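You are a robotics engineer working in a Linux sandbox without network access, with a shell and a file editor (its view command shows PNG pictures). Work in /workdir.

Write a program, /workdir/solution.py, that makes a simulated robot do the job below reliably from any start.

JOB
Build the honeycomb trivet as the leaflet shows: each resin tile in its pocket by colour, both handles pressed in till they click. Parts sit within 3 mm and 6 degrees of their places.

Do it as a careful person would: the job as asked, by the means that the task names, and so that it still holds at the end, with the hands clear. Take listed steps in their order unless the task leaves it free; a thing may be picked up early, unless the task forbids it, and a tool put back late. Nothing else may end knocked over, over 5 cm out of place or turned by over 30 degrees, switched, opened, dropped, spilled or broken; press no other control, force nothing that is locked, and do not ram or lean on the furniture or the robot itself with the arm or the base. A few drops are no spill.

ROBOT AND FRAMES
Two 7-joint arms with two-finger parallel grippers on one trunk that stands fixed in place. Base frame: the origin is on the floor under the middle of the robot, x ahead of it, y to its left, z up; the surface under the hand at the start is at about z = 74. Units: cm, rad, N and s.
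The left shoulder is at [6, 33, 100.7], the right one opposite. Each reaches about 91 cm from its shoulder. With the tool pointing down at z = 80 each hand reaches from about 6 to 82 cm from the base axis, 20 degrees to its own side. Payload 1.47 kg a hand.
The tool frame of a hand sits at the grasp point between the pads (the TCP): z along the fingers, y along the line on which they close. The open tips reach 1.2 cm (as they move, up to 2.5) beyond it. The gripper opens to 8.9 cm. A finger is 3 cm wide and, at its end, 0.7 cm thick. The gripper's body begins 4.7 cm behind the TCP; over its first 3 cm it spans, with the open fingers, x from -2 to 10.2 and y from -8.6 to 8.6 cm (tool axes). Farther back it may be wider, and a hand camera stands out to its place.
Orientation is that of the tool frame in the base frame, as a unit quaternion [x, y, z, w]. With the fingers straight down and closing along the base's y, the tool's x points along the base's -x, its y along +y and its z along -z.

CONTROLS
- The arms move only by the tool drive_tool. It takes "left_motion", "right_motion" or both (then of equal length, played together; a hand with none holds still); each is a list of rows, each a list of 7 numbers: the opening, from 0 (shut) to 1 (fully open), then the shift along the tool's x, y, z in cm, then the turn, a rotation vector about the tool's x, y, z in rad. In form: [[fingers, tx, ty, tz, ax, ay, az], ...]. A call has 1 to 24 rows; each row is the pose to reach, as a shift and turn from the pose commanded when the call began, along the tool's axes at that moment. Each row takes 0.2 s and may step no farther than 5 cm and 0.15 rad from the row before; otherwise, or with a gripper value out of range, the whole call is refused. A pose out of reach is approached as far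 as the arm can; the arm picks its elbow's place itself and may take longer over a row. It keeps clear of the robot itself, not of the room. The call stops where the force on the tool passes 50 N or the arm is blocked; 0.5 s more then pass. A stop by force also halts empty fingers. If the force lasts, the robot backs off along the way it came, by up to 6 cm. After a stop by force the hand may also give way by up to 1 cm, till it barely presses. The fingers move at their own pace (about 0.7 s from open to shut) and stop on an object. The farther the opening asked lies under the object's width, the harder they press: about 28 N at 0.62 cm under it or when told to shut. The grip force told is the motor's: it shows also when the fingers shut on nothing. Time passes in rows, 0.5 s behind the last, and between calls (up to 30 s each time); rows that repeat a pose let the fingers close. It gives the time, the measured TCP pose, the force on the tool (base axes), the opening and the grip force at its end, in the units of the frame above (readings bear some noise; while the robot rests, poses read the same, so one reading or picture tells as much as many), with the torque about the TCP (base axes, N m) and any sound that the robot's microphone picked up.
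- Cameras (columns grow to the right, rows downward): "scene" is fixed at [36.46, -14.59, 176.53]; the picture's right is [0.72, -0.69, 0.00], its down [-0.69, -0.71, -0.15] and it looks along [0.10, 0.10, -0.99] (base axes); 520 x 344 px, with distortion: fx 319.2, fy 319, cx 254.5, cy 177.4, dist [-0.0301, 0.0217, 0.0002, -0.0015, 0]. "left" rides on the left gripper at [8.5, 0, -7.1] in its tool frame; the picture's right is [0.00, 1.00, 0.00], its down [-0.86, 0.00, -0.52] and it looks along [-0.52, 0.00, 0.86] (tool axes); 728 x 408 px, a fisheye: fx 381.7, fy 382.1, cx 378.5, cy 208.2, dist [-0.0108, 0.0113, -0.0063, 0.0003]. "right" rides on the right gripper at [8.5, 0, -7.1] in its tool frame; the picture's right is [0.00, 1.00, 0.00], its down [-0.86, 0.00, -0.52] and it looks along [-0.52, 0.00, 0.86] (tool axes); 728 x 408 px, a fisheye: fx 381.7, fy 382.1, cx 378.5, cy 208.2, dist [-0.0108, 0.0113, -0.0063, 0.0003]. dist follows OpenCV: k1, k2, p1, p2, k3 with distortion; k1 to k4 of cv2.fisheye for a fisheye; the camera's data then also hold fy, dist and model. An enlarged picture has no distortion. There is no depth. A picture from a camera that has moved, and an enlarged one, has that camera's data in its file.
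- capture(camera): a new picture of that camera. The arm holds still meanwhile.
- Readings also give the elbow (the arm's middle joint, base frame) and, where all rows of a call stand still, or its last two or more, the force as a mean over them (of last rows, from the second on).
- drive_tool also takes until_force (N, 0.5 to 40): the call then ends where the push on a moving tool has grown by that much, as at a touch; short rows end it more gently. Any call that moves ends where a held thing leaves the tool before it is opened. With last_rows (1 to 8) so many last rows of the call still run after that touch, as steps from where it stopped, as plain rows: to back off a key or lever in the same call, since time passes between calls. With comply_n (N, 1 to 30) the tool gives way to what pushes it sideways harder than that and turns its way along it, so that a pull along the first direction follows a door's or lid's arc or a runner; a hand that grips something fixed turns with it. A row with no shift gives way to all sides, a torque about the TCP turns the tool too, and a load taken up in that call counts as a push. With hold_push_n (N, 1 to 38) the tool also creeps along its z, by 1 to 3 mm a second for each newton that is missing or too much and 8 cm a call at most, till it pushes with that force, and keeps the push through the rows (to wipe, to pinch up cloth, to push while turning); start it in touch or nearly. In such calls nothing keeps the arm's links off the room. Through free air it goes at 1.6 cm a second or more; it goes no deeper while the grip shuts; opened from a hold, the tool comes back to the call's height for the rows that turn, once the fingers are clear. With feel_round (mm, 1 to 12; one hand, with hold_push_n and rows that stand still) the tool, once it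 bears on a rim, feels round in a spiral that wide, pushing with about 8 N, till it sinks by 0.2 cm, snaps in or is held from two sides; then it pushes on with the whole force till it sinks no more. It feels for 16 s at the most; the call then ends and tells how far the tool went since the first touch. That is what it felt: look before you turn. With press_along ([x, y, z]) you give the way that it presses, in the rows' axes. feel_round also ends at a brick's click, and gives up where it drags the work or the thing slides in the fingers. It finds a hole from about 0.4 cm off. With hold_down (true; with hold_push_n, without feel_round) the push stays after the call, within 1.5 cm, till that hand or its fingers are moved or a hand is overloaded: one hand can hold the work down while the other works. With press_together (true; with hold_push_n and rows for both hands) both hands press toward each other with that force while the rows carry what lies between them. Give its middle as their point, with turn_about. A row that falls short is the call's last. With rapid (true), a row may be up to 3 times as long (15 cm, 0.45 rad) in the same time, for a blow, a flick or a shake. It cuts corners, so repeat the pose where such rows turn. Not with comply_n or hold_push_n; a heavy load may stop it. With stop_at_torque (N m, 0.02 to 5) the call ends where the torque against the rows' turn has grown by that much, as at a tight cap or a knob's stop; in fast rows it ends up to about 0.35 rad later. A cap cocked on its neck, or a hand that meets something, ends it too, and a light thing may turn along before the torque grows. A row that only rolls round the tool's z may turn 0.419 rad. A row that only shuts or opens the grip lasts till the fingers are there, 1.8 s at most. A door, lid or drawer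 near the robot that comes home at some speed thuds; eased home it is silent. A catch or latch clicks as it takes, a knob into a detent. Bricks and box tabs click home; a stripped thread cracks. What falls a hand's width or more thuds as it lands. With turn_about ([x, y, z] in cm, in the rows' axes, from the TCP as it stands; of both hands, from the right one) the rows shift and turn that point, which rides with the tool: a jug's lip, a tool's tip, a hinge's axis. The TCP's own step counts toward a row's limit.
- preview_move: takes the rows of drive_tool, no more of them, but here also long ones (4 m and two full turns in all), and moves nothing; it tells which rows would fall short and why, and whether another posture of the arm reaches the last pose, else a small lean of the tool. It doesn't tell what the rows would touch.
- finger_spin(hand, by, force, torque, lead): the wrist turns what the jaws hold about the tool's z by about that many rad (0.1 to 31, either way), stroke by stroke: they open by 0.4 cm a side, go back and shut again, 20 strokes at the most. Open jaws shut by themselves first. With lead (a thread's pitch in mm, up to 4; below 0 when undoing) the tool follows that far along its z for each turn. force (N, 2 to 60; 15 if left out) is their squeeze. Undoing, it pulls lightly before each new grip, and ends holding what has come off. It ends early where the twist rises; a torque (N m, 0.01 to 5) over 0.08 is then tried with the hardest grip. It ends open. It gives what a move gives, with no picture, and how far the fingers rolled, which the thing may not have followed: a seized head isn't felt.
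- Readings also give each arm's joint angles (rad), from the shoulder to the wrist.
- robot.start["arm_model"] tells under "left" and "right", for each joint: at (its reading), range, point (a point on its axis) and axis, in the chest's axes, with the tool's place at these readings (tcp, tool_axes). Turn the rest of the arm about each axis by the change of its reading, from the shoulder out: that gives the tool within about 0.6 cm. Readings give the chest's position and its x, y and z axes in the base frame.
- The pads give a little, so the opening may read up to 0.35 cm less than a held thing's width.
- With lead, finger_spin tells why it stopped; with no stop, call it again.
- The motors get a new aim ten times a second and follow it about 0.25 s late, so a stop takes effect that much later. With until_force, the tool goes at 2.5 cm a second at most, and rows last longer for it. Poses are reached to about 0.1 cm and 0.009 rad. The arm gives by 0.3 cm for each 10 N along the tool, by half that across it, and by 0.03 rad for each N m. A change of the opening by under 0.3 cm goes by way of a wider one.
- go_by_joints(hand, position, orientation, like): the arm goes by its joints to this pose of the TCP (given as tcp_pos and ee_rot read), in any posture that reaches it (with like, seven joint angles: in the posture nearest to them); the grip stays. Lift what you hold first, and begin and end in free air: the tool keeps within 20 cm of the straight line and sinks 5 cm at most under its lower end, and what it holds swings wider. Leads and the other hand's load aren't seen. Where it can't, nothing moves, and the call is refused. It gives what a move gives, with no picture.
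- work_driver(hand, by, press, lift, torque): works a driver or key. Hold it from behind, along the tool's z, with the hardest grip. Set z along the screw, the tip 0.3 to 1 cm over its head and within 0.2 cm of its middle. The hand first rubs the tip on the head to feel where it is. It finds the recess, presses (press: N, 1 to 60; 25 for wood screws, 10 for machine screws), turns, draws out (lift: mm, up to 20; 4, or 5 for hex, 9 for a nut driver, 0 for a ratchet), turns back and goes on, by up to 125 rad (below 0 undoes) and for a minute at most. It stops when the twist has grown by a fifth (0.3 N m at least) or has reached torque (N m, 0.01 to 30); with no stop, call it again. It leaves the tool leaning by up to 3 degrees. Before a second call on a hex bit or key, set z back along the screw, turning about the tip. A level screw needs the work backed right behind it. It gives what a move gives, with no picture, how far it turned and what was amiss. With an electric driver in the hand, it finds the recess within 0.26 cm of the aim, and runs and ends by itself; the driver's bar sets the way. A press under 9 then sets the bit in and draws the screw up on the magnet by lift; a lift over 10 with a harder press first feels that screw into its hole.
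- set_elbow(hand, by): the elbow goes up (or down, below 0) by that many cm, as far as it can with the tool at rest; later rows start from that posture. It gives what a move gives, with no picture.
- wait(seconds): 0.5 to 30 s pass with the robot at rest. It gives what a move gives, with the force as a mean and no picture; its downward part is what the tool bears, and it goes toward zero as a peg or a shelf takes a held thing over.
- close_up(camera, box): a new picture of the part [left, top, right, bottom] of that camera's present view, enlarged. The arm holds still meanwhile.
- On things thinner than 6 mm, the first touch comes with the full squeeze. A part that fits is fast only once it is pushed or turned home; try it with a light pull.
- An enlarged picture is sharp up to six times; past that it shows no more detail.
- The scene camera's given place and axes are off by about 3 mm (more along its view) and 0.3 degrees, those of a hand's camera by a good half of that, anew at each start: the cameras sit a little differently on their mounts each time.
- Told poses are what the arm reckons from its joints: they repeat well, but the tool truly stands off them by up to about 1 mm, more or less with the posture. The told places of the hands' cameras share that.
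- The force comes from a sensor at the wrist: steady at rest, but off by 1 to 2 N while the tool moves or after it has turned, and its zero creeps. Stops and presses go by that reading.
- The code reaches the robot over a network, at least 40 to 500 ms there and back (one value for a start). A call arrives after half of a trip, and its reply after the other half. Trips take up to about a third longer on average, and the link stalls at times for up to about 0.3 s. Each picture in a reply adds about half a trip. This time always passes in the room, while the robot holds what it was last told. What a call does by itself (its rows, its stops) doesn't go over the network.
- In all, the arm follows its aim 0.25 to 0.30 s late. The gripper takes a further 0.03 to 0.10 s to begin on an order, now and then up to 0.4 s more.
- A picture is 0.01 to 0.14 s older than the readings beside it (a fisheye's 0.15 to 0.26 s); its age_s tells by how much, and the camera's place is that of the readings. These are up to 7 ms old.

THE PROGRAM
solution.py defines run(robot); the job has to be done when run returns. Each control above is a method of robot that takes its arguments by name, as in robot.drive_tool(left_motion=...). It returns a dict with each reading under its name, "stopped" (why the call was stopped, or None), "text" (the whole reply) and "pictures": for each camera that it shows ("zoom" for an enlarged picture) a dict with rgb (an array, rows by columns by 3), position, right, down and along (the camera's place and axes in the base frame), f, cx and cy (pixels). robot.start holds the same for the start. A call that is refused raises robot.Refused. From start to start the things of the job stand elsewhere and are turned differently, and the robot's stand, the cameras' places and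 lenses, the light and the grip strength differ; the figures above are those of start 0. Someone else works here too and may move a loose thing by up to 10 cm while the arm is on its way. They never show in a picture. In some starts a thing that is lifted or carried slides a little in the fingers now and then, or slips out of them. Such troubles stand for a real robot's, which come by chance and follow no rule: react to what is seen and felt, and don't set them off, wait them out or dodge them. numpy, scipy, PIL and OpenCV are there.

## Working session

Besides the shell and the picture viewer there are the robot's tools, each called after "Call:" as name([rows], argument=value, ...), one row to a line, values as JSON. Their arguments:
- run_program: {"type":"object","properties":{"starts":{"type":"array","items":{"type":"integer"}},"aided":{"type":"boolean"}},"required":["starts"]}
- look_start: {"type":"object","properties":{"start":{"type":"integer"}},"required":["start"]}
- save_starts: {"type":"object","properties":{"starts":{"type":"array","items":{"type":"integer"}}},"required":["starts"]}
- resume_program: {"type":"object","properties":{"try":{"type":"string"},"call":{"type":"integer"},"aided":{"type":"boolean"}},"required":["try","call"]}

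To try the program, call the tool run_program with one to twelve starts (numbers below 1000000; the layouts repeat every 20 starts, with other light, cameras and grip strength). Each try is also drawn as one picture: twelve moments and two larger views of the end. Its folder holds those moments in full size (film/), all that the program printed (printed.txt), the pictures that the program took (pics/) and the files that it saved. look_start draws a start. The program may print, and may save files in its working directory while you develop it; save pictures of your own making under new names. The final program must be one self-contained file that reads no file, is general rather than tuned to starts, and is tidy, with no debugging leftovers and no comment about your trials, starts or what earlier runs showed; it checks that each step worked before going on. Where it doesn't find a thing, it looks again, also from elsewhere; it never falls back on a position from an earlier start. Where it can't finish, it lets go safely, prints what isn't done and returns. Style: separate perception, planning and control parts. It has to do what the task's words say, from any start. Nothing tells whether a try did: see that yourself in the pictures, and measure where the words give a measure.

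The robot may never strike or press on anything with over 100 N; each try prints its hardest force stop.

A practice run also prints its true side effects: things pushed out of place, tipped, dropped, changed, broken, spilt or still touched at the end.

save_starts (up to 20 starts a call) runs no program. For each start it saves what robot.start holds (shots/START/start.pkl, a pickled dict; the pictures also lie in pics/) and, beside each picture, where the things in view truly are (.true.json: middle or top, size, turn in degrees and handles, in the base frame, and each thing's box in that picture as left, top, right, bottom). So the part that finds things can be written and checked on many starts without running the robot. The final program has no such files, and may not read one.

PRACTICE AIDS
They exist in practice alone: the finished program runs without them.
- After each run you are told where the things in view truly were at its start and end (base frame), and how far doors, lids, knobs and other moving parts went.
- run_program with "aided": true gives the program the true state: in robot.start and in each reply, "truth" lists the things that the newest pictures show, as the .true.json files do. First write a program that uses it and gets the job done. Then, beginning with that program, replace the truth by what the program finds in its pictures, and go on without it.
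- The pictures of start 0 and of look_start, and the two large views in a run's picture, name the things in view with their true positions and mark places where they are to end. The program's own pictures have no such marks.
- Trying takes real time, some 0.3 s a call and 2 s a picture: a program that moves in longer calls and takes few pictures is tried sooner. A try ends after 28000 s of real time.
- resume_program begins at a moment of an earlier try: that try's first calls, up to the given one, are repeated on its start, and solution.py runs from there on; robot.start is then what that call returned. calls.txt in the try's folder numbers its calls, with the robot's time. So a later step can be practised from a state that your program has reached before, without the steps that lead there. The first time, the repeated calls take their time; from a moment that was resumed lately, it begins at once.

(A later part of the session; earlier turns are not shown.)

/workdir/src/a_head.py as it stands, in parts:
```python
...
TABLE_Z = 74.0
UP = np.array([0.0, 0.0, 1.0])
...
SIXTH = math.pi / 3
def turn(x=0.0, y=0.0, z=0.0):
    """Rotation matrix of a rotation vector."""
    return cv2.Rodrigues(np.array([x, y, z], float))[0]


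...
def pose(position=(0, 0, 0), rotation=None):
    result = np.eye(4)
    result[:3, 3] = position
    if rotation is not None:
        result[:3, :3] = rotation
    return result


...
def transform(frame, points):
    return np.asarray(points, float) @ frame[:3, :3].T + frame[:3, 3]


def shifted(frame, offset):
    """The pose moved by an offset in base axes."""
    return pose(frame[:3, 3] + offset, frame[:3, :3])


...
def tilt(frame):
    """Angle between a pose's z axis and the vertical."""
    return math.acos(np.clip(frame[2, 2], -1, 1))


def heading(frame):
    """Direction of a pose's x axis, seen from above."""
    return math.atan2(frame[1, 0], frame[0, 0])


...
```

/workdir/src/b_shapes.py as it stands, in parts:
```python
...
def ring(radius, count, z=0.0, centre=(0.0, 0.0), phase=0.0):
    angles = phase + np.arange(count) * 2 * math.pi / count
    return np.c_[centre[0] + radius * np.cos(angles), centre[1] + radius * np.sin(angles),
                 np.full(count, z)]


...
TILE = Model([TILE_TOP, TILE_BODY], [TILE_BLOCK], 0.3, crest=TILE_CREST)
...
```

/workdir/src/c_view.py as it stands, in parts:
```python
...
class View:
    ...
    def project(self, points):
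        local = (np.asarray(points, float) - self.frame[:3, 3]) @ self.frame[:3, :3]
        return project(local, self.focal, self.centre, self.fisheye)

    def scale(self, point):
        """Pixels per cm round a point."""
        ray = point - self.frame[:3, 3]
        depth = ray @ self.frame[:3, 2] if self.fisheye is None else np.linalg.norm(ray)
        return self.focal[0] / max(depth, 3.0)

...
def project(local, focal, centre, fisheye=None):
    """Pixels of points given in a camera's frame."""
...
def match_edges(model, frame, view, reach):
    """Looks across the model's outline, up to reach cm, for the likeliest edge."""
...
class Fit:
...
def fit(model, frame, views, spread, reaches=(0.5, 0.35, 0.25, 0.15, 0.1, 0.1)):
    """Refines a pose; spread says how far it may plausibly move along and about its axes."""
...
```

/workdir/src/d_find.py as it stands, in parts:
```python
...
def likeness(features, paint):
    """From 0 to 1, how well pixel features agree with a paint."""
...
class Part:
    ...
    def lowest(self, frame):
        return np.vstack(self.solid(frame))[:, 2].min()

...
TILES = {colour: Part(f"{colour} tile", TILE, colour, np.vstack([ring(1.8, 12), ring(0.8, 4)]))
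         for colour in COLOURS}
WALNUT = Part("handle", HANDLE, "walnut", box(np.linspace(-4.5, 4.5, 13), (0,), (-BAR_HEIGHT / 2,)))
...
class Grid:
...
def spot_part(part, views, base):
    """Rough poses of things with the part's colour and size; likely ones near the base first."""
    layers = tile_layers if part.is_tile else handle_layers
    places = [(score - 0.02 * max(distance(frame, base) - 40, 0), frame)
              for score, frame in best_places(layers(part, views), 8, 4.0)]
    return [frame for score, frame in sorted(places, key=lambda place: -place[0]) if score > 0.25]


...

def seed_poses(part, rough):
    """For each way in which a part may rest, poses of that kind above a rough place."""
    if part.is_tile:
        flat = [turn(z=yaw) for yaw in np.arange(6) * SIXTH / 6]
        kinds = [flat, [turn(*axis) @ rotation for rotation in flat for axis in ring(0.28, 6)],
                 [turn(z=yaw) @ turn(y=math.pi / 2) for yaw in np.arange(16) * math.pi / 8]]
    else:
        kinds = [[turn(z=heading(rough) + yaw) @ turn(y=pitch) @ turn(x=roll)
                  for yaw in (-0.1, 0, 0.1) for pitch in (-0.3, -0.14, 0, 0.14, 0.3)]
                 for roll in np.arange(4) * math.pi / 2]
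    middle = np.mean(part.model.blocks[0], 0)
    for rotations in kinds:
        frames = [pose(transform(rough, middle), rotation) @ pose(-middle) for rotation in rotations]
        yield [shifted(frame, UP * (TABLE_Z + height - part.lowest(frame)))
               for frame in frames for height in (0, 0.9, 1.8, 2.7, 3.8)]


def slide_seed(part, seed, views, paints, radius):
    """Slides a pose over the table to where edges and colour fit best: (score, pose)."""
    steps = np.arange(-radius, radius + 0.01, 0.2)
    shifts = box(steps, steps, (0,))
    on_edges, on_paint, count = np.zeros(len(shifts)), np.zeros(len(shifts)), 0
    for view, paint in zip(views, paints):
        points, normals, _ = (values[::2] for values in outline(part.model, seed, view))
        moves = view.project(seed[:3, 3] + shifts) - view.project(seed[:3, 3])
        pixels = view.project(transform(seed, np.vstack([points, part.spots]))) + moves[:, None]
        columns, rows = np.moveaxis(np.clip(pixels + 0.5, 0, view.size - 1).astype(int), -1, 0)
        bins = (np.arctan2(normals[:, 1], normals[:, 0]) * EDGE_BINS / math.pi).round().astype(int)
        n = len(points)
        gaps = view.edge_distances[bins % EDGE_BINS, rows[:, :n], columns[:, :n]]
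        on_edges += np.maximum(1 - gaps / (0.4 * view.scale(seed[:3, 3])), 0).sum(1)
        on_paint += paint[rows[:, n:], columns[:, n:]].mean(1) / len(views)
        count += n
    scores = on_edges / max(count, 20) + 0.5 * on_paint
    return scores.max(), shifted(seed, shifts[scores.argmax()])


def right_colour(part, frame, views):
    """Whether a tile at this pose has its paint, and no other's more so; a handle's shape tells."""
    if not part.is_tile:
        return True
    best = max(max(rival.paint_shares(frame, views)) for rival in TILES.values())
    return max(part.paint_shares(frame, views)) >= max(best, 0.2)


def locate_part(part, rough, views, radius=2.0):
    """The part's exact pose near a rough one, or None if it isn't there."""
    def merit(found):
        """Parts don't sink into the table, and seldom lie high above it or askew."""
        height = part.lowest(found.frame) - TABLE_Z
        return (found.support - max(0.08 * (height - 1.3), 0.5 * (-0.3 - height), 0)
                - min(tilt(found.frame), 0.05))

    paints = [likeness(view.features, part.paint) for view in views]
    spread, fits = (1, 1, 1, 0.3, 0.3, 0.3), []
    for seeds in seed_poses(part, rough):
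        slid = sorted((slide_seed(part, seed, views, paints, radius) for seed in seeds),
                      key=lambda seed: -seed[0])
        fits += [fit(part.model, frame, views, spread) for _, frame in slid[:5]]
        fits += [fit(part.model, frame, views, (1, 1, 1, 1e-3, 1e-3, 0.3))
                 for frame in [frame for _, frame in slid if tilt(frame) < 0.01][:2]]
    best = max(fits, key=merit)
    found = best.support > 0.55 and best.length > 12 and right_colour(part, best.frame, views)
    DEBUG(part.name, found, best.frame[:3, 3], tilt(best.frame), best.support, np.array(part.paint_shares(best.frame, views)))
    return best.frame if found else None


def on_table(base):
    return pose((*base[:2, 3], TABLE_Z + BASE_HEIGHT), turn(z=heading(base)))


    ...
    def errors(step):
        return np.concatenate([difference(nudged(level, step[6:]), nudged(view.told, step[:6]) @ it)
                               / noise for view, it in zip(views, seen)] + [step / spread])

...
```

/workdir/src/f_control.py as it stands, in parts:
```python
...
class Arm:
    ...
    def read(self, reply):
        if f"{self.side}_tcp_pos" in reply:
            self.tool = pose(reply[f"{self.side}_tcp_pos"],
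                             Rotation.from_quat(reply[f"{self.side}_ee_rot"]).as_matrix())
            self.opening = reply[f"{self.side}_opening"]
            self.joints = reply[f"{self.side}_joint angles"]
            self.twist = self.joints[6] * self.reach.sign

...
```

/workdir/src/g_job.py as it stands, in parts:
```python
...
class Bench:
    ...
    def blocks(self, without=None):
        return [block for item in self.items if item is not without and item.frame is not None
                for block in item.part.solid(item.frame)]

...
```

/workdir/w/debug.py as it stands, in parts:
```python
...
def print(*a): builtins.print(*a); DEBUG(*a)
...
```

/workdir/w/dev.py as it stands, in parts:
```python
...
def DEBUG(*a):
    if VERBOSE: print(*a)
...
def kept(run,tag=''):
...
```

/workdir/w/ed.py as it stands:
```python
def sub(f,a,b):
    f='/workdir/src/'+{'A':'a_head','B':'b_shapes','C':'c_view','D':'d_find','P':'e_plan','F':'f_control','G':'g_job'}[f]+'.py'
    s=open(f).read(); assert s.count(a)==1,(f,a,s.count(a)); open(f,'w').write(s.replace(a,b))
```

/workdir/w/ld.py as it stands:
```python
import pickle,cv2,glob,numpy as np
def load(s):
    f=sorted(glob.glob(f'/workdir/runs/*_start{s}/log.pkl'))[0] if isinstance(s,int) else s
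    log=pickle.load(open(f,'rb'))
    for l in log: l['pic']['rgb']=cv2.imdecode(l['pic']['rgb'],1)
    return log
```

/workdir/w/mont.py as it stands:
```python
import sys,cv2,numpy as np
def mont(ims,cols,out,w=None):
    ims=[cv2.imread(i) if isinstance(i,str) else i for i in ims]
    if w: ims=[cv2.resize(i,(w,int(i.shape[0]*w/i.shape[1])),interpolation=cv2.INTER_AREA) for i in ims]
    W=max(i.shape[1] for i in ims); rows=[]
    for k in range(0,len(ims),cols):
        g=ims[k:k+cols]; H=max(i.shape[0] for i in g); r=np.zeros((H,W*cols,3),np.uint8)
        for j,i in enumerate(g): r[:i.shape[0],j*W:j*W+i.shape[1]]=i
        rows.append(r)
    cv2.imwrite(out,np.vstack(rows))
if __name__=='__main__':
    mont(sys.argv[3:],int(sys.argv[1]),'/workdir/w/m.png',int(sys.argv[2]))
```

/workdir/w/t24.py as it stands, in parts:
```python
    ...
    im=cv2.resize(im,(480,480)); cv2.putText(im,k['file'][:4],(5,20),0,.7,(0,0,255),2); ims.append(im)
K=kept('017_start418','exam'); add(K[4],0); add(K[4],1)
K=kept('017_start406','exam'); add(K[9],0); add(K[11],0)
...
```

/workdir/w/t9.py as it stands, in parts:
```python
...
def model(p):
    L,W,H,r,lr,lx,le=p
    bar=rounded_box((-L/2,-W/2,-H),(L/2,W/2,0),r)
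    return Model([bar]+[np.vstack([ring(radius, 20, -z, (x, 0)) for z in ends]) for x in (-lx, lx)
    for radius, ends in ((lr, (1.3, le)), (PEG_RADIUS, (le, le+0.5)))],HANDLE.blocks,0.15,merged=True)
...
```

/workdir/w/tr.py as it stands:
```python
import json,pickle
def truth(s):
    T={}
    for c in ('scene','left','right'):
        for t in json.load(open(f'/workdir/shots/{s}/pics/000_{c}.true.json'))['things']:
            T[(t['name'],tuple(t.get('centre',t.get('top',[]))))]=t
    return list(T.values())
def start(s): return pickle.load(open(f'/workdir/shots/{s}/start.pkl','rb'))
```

View /tmp/a.png

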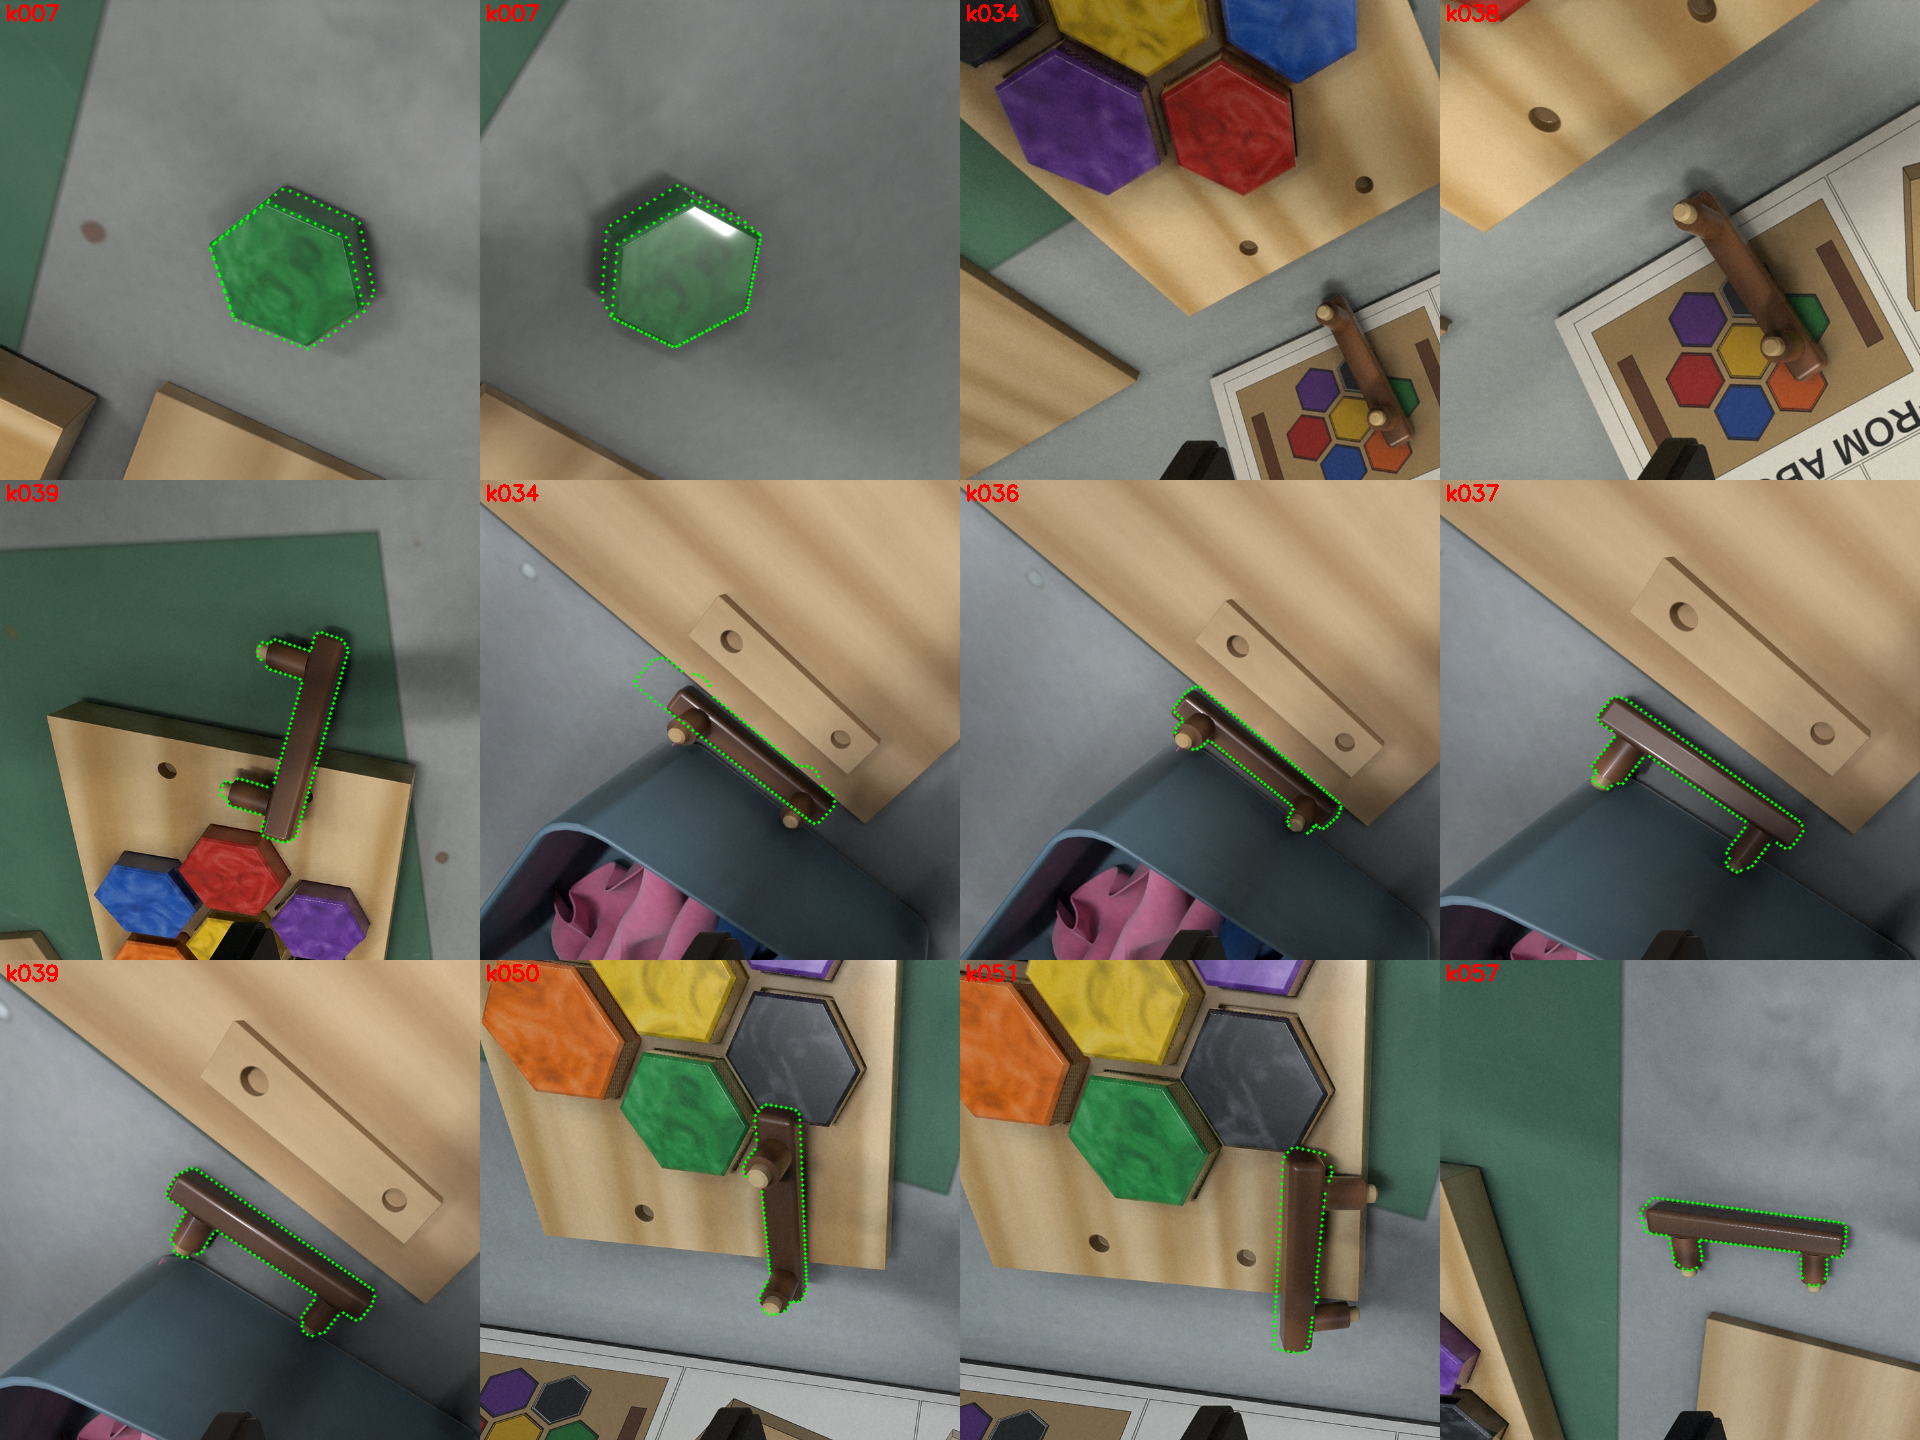

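```bash
cd /workdir/w; python - <<'E'
from ed import sub
s=open('/workdir/src/d_find.py').read()
a=s.index('def seed_poses'); b=s.index('def slide_seed')
s=s[:a]+'''def seed_poses(part, rough, thorough):
    """For each way in which a part may rest, poses of that kind above a rough place."""
    if part.is_tile:
        flat = [turn(z=yaw) for yaw in np.arange(6) * SIXTH / 6]
        kinds = [flat, [turn(*axis) @ rotation for rotation in flat for axis in ring(0.28, 6)],
                 [turn(z=yaw) @ turn(y=math.pi / 2) for yaw in np.arange(16) * math.pi / 8]]
        if thorough:
            kinds.append([turn(*axis) @ rotation for rotation in flat for axis in ring(0.6, 10)])
    else:
        steps = 4 if thorough else 2
        kinds = [[turn(z=heading(rough) + yaw) @ turn(y=0.15 * pitch) @ turn(x=roll)
                  for yaw in (-0.1, 0, 0.1) for pitch in range(-steps, steps + 1)]
                 for roll in np.arange(2 * steps) * math.pi / steps]
    middle = np.mean(part.model.blocks[0], 0)
    for rotations in kinds:
        frames = [pose(transform(rough, middle), rotation) @ pose(-middle) for rotation in rotations]
        yield [shifted(frame, UP * (TABLE_Z + height - part.lowest(frame)))
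               for frame in frames for height in (0, 0.9, 1.8, 2.7, 3.8)]


'''+s[b:]
a=s.index('def locate_part'); b=s.index('def on_table')
s=s[:a]+'''def fits_near(part, rough, views, thorough=False):
    """Fits of a part from the best seeds round a rough pose."""
    paints = [likeness(view.features, part.paint) for view in views]
    for seeds in seed_poses(part, rough, thorough):
        slid = sorted((slide_seed(part, seed, views, paints) for seed in seeds),
                      key=lambda seed: -seed[0])
        for _, frame in slid[:5]:
            yield fit(part.model, frame, views, (1, 1, 1, 0.3, 0.3, 0.3))
        for frame in [frame for _, frame in slid if tilt(frame) < 0.01][:2]:
            yield fit(part.model, frame, views, (1, 1, 1, 1e-3, 1e-3, 0.3))


def choose_fit(part, fits, views):
    """The likeliest fit, with its support when each view may be a little off by itself."""
    def merit(found):
        """Parts don't sink into the table, and seldom lie high above it or askew."""
        height = part.lowest(found.frame) - TABLE_Z
        return (found.support - max(0.08 * (height - 1.3), 0.5 * (-0.3 - height), 0)
                - min(tilt(found.frame), 0.05))

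    def loosened(found):
        each = [fit(part.model, found.frame, [view], (0.05,) * 3 + (1e-3,) * 3, (0.15, 0.1))
                for view in views]
        support = np.average([one.support for one in each], weights=[one.length + 0.1 for one in each])
        return Fit(found.frame, 0.25 * found.support + 0.75 * support, found.length)

    return max(map(loosened, sorted(fits, key=merit)[-6:]), key=merit)


def locate_part(part, rough, views):
    """The part's exact pose near a rough one, or else anywhere in the views; None if it is absent."""
    fits = list(fits_near(part, rough, views))
    best = choose_fit(part, fits, views)
    first = best.support
    if best.support < 0.8:
        for lead in spot_part(part, views, rough)[:2]:
            fits += fits_near(part, lead, views, thorough=True)
        best = choose_fit(part, fits, views)
    found = best.support > 0.62 and best.length > 12 and right_colour(part, best.frame, views)
    DEBUG(part.name, found, best.frame[:3, 3], tilt(best.frame), first, best.support, round(best.length))
    return best.frame if found else None


'''+s[b:]
open('/workdir/src/d_find.py','w').write(s)
sub('D','def slide_seed(part, seed, views, paints, radius):','def slide_seed(part, seed, views, paints):')
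sub('D','steps = np.arange(-radius, radius + 0.01, 0.2)','steps = np.linspace(-2, 2, 21)')
E
cat > t25.py <<'E'
import dev
from dev import *
log=[]
dev.DEBUG=lambda *a: log.append(a)
for r in sys.argv[1:]:
    for k in kept(r,'exam'):
        part=WALNUT if k['part']=='handle' else TILES[k['part'].split()[0]]
        t=time.time(); f=locate_part(part,k['rough'],k['views']); a=log[-1]
        o=k['frame']
        print(r,k['file'][:4],a[0].split()[0],a[1],a[2].round(2),'tilt %.2f first %.2f sup %.2f len %d'%a[3:], 'old',None if o is None else '%.2f/%.2f'%(np.linalg.norm(o[:3,3]-a[2]),tilt(o)),'%.0fs'%(time.time()-t),flush=True)
E
(OMP_NUM_THREADS=1 timeout 560 python t25.py 017_start401 017_start400 017_start403 017_start409 > /tmp/e1.txt &  OMP_NUM_THREADS=1 timeout 560 python t25.py 017_start418 017_start417 017_start406 > /tmp/e2.txt; wait); cat /tmp/e1.txt /tmp/e2.txt | sed 's/017_start//; s/  */ /g' | awk '{for(i=1;i<=NF;i++) if($i=="first") f=$(i+1); if (f<0.88) print}'; cat /tmp/e1.txt /tmp/e2.txt | wc -l
```

```text
401 k034 handle True [ 62.76 -32.73 77.24] tilt 0.58 first 0.51 sup 0.66 len 45 old 2.79/0.25 9s
401 k036 handle True [ 62.73 -33.71 73.93] tilt 3.10 first 0.60 sup 0.86 len 46 old 0.96/3.11 9s
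401 k037 handle True [ 62.75 -33.87 74.7 ] tilt 2.07 first 0.62 sup 0.80 len 60 old 0.02/2.03 14s
401 k039 handle True [ 62.78 -34.05 74.75] tilt 1.63 first 0.86 sup 0.86 len 59 old 0.00/1.63 2s
401 k046 handle True [62.32 1.68 77.13] tilt 2.97 first 0.39 sup 0.86 len 45 old None 13s
401 k049 handle True [43.27 -5.78 79.85] tilt 0.00 first 0.83 sup 0.83 len 46 old 0.34/0.05 2s
401 k051 handle True [62.64 3.3 78.27] tilt 1.13 first 0.71 sup 0.93 len 50 old 0.75/0.09 14s
401 k057 handle True [38.02 15.82 75.39] tilt 1.37 first 0.75 sup 0.75 len 56 old 0.00/1.37 14s
400 k004 handle True [66.74 22.13 79.09] tilt 0.00 first 0.87 sup 0.87 len 45 old 0.00/0.00 2s
400 k021 blue True [ 57.76 -32.88 76.88] tilt 0.01 first 0.20 sup 0.88 len 34 old None 5s
400 k043 handle True [ 73.18 -10.2 73.92] tilt 3.11 first 0.15 sup 0.81 len 36 old None 13s
400 k049 handle True [71.45 -7.99 74.83] tilt 1.58 first 0.83 sup 0.83 len 63 old 0.02/1.59 2s
403 k037 handle True [ 66.69 -31.33 76.39] tilt 1.69 first 0.66 sup 0.94 len 60 old 2.04/1.71 12s
403 k049 handle True [67.28 8.9 75.65] tilt 1.53 first 0.45 sup 0.85 len 58 old None 13s
403 k052 handle True [67.32 8.92 75.59] tilt 1.55 first 0.86 sup 0.86 len 58 old 0.00/1.55 2s
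409 k016 orange True [34. 24.67 76.03] tilt 0.00 first 0.14 sup 1.00 len 46 old None 3s
409 k039 handle True [ 63.23 -15.72 74.84] tilt 1.54 first 0.19 sup 0.83 len 54 old None 8s
409 k043 handle True [ 63.2 -15.75 74.87] tilt 1.55 first 0.85 sup 0.85 len 62 old 0.00/1.55 2s
418 k005 red True [75.57 25.07 76.89] tilt 0.00 first 0.76 sup 0.76 len 67 old 0.00/0.00 3s
418 k007 green True [46.93 22.45 75.96] tilt 0.00 first 0.85 sup 0.85 len 67 old 0.01/0.01 1s
418 k016 yellow True [64.65 4.05 77.88] tilt 0.00 first 0.71 sup 0.71 len 67 old 0.13/0.12 4s
418 k021 yellow True [64.57 3.95 77.88] tilt 0.13 first 0.71 sup 0.71 len 67 old 0.00/0.13 4s
418 k027 yellow True [64.58 4.11 77.95] tilt 0.06 first 0.73 sup 0.73 len 67 old 0.00/0.06 4s
418 k031 yellow True [64.54 3.99 77.87] tilt 0.12 first 0.71 sup 0.71 len 67 old 0.00/0.12 5s
418 k037 yellow True [64.62 4.23 77.89] tilt 0.00 first 0.73 sup 0.75 len 67 old 0.01/0.00 4s
418 k041 yellow True [64.76 4.2 77.96] tilt 0.07 first 0.74 sup 0.74 len 67 old 0.00/0.07 4s
418 k045 orange True [69.77 6.54 77.87] tilt 0.00 first 0.77 sup 0.75 len 67 old 0.04/0.08 4s
418 k049 orange True [69.73 6.55 77.91] tilt 0.00 first 0.81 sup 0.81 len 67 old 0.09/0.00 2s
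418 k053 orange True [69.58 6.54 77.87] tilt 0.03 first 0.76 sup 0.76 len 67 old 0.00/0.03 4s
418 k057 orange True [69.64 6.48 77.91] tilt 0.05 first 0.75 sup 0.75 len 67 old 0.00/0.05 4s
418 k066 blue True [69.23 0.9 78.29] tilt 0.12 first 0.76 sup 0.76 len 67 old 0.31/0.24 4s
418 k067 blue True [69.1 0.8 78.33] tilt 0.17 first 0.79 sup 0.79 len 67 old 0.03/0.13 4s
418 k072 blue True [68.75 0.44 78. ] tilt 0.46 first 0.73 sup 0.66 len 67 old 0.54/0.04 5s
418 k076 blue True [69.2 0.93 77.87] tilt 0.00 first 0.78 sup 0.78 len 67 old 0.02/0.02 5s
418 k080 blue True [69.19 0.94 77.88] tilt 0.01 first 0.82 sup 0.82 len 67 old 0.02/0.00 2s
418 k084 blue True [69.17 0.84 77.92] tilt 0.04 first 0.74 sup 0.74 len 67 old 0.00/0.04 4s
418 k088 blue True [69.26 0.97 77.9 ] tilt 0.00 first 0.73 sup 0.73 len 67 old 0.00/0.00 4s
418 k101 green True [65.18 9.63 77.82] tilt 0.06 first 0.74 sup 0.74 len 67 old 0.00/0.06 4s
418 k105 handle True [ 71.53 -19.8 75.74] tilt 1.89 first 0.47 sup 0.87 len 61 old None 14s
418 k116 handle True [68.93 9.2 78.53] tilt 1.51 first 0.52 sup 0.87 len 54 old None 13s
418 k120 handle True [68.95 9.21 78.47] tilt 1.52 first 0.87 sup 0.87 len 56 old 0.00/1.52 2s
417 k037 handle True [52.12 -4.44 77.09] tilt 2.97 first 0.33 sup 0.93 len 44 old None 9s
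417 k042 handle True [52.76 -3.65 77.44] tilt 1.57 first 0.81 sup 0.81 len 60 old 0.02/1.59 2s
417 k049 handle True [62.32 27.55 74. ] tilt 3.11 first 0.53 sup 0.91 len 47 old None 9s
417 k056 handle True [56.08 13.47 75.71] tilt 1.58 first 0.37 sup 0.77 len 56 old None 13s
417 k059 handle True [56.07 13.48 75.73] tilt 1.59 first 0.74 sup 0.74 len 58 old 0.00/1.59 13s
417 k061 handle True [57.48 11.4 75.74] tilt 1.57 first 0.16 sup 0.80 len 52 old None 8s
417 k064 handle True [57.47 11.39 75.71] tilt 1.58 first 0.87 sup 0.87 len 59 old 0.01/1.58 2s
406 k034 handle True [90.74 -2.53 79.21] tilt 0.61 first 0.27 sup 0.71 len 17 old None 10s
406 k038 handle False [90.79 2.95 76.88] tilt 0.78 first 0.46 sup 0.52 len 19 old None 11s
406 k039 handle True [69.56 23.31 78.39] tilt 0.15 first 0.66 sup 0.83 len 46 old 1.50/0.19 14s
406 k045 handle False [67.66 25.28 76.62] tilt 2.70 first 0.19 sup 0.19 len 49 old None 5s
406 k048 handle True [53.72 -4.93 79.88] tilt 0.01 first 0.87 sup 0.87 len 45 old 0.01/0.00 2s
406 k049 handle False [92.59 6.25 80.98] tilt 0.73 first 0.36 sup 0.65 len 5 old None 11s
406 k050 handle False [73.63 29.69 75.74] tilt 2.87 first 0.28 sup 0.28 len 51 old None 4s
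406 k051 handle False [91.44 0.48 75.17] tilt 2.94 first 0.38 sup 0.65 len 10 old None 11s
406 k055 handle False [85.11 -7.48 77.57] tilt 2.66 first 0.49 sup 0.49 len 48 old None 11s
406 k056 handle False [ 87.7 -16.95 79.02] tilt 0.00 first 0.32 sup 0.34 len 42 old None 8s
406 k057 handle False [88.71 -4.73 76.29] tilt 2.73 first 0.38 sup 0.40 len 46 old None 13s
406 k061 handle False [90.64 6.33 77.33] tilt 2.27 first 0.36 sup 0.71 len 5 old None 11s
406 k062 handle False [71.74 29.87 77.53] tilt 0.00 first 0.25 sup 0.25 len 45 old None 4s
406 k063 handle False [91.58 0.59 75.17] tilt 2.95 first 0.38 sup 0.63 len 10 old None 10s
406 k067 handle False [85.11 -7.57 78.89] tilt 0.00 first 0.46 sup 0.46 len 43 old None 13s
406 k068 handle False [ 87.43 -16.69 79.44] tilt 0.00 first 0.32 sup 0.34 len 42 old None 9s
406 k069 handle False [88.15 -0.34 79.18] tilt 0.95 first 0.37 sup 0.40 len 40 old None 13s
406 k073 handle False [91.14 2.78 77.19] tilt 0.75 first 0.46 sup 0.52 len 18 old None 11s
406 k074 handle False [72.36 29.64 77.71] tilt 0.03 first 0.26 sup 0.26 len 44 old None 4s
406 k075 handle False [91.6 0.49 75.3 ] tilt 2.95 first 0.36 sup 0.70 len 10 old None 10s
406 k079 handle False [85.68 -7.68 78.83] tilt 0.00 first 0.42 sup 0.42 len 42 old None 12s
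406 k080 handle False [ 87.72 -17.03 78.26] tilt 0.31 first 0.32 sup 0.38 len 46 old None 8s
406 k081 handle False [88.55 -0.55 78.94] tilt 0.98 first 0.33 sup 0.45 len 41 old None 13s
162
```

```bash
cd /workdir/w; cat > t26.py <<'E'
from dev import *
ims=[]
K={k['file'][:4]:k for k in kept('017_start418','exam')}
for n in ('k005','k072'):
    k=K[n]
    for v in k['views']:
        for sp in ((.05,)*3+(1e-3,)*3,(.3,)*3+(1e-3,)*3,(.3,)*3+(.05,)*3):
            f=fit(TILE,k['frame'],[v],sp,(.25,.15,.1)); print(n,v.size,v.scale(f.frame[:3,3]),f.support,f.frame[:3,3]-k['frame'][:3,3])
        m=match_edges(TILE,k['frame'],v,.1); e=m.errors(k['frame']); im=v.rgb[:,:,::-1].copy()
        c=v.project(k['frame'][:3,3]); h=4.5*v.scale(k['frame'][:3,3]); M=np.array([[400/h,0,400-c[0]*400/h],[0,400/h,400-c[1]*400/h]]); im=cv2.warpAffine(im,M,(800,800),flags=cv2.INTER_CUBIC)
        for p,ee,w in zip(v.project(transform(k['frame'],m.points)),e,m.weights): cv2.circle(im,tuple((M@[*p,1]).astype(int)),2,(0,255,0) if abs(ee)<max(1,.04*v.scale(f.frame[:3,3])) and w>.5 else (255,255,255),-1)
        ims.append(im)
cv2.imwrite('/tmp/a.png',np.vstack([np.hstack(ims[:2]),np.hstack(ims[2:])]))
E
OMP_NUM_THREADS=1 python t26.py
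```

```text
k005 [728 728] 45.34468226505087 0.9642857313156128 [-0.095 -0.068 -0.005]
k005 [728 728] 45.4198067181705 0.9821428656578064 [-0.122 -0.07   0.026]
k005 [728 728] 45.45347763898679 0.7857142686843872 [-0.092 -0.044  0.069]
k005 [728 728] 45.73803170248648 1.0 [-0.003 -0.015  0.026]
k005 [728 728] 45.79287856257746 1.0 [-0.009 -0.03   0.052]
k005 [728 728] 45.80462751185419 0.9821428656578064 [-0.009 -0.032  0.058]
k072 [728 728] 43.504864569294476 0.5855855941772461 [-0.029 -0.016 -0.054]
k072 [728 728] 43.0388632601056 0.7477477192878723 [ 0.104 -0.085 -0.295]
k072 [728 728] 43.37429840825964 0.8648648858070374 [ 0.012 -0.027 -0.117]
k072 [728 728] 44.111551333221506 0.8018018007278442 [-0.011 -0.006  0.013]
k072 [728 728] 44.07444241943701 0.6936936974525452 [ 0.004 -0.002 -0.   ]
k072 [728 728] 44.05185883004219 0.8214285969734192 [-0.005  0.015 -0.023]
```

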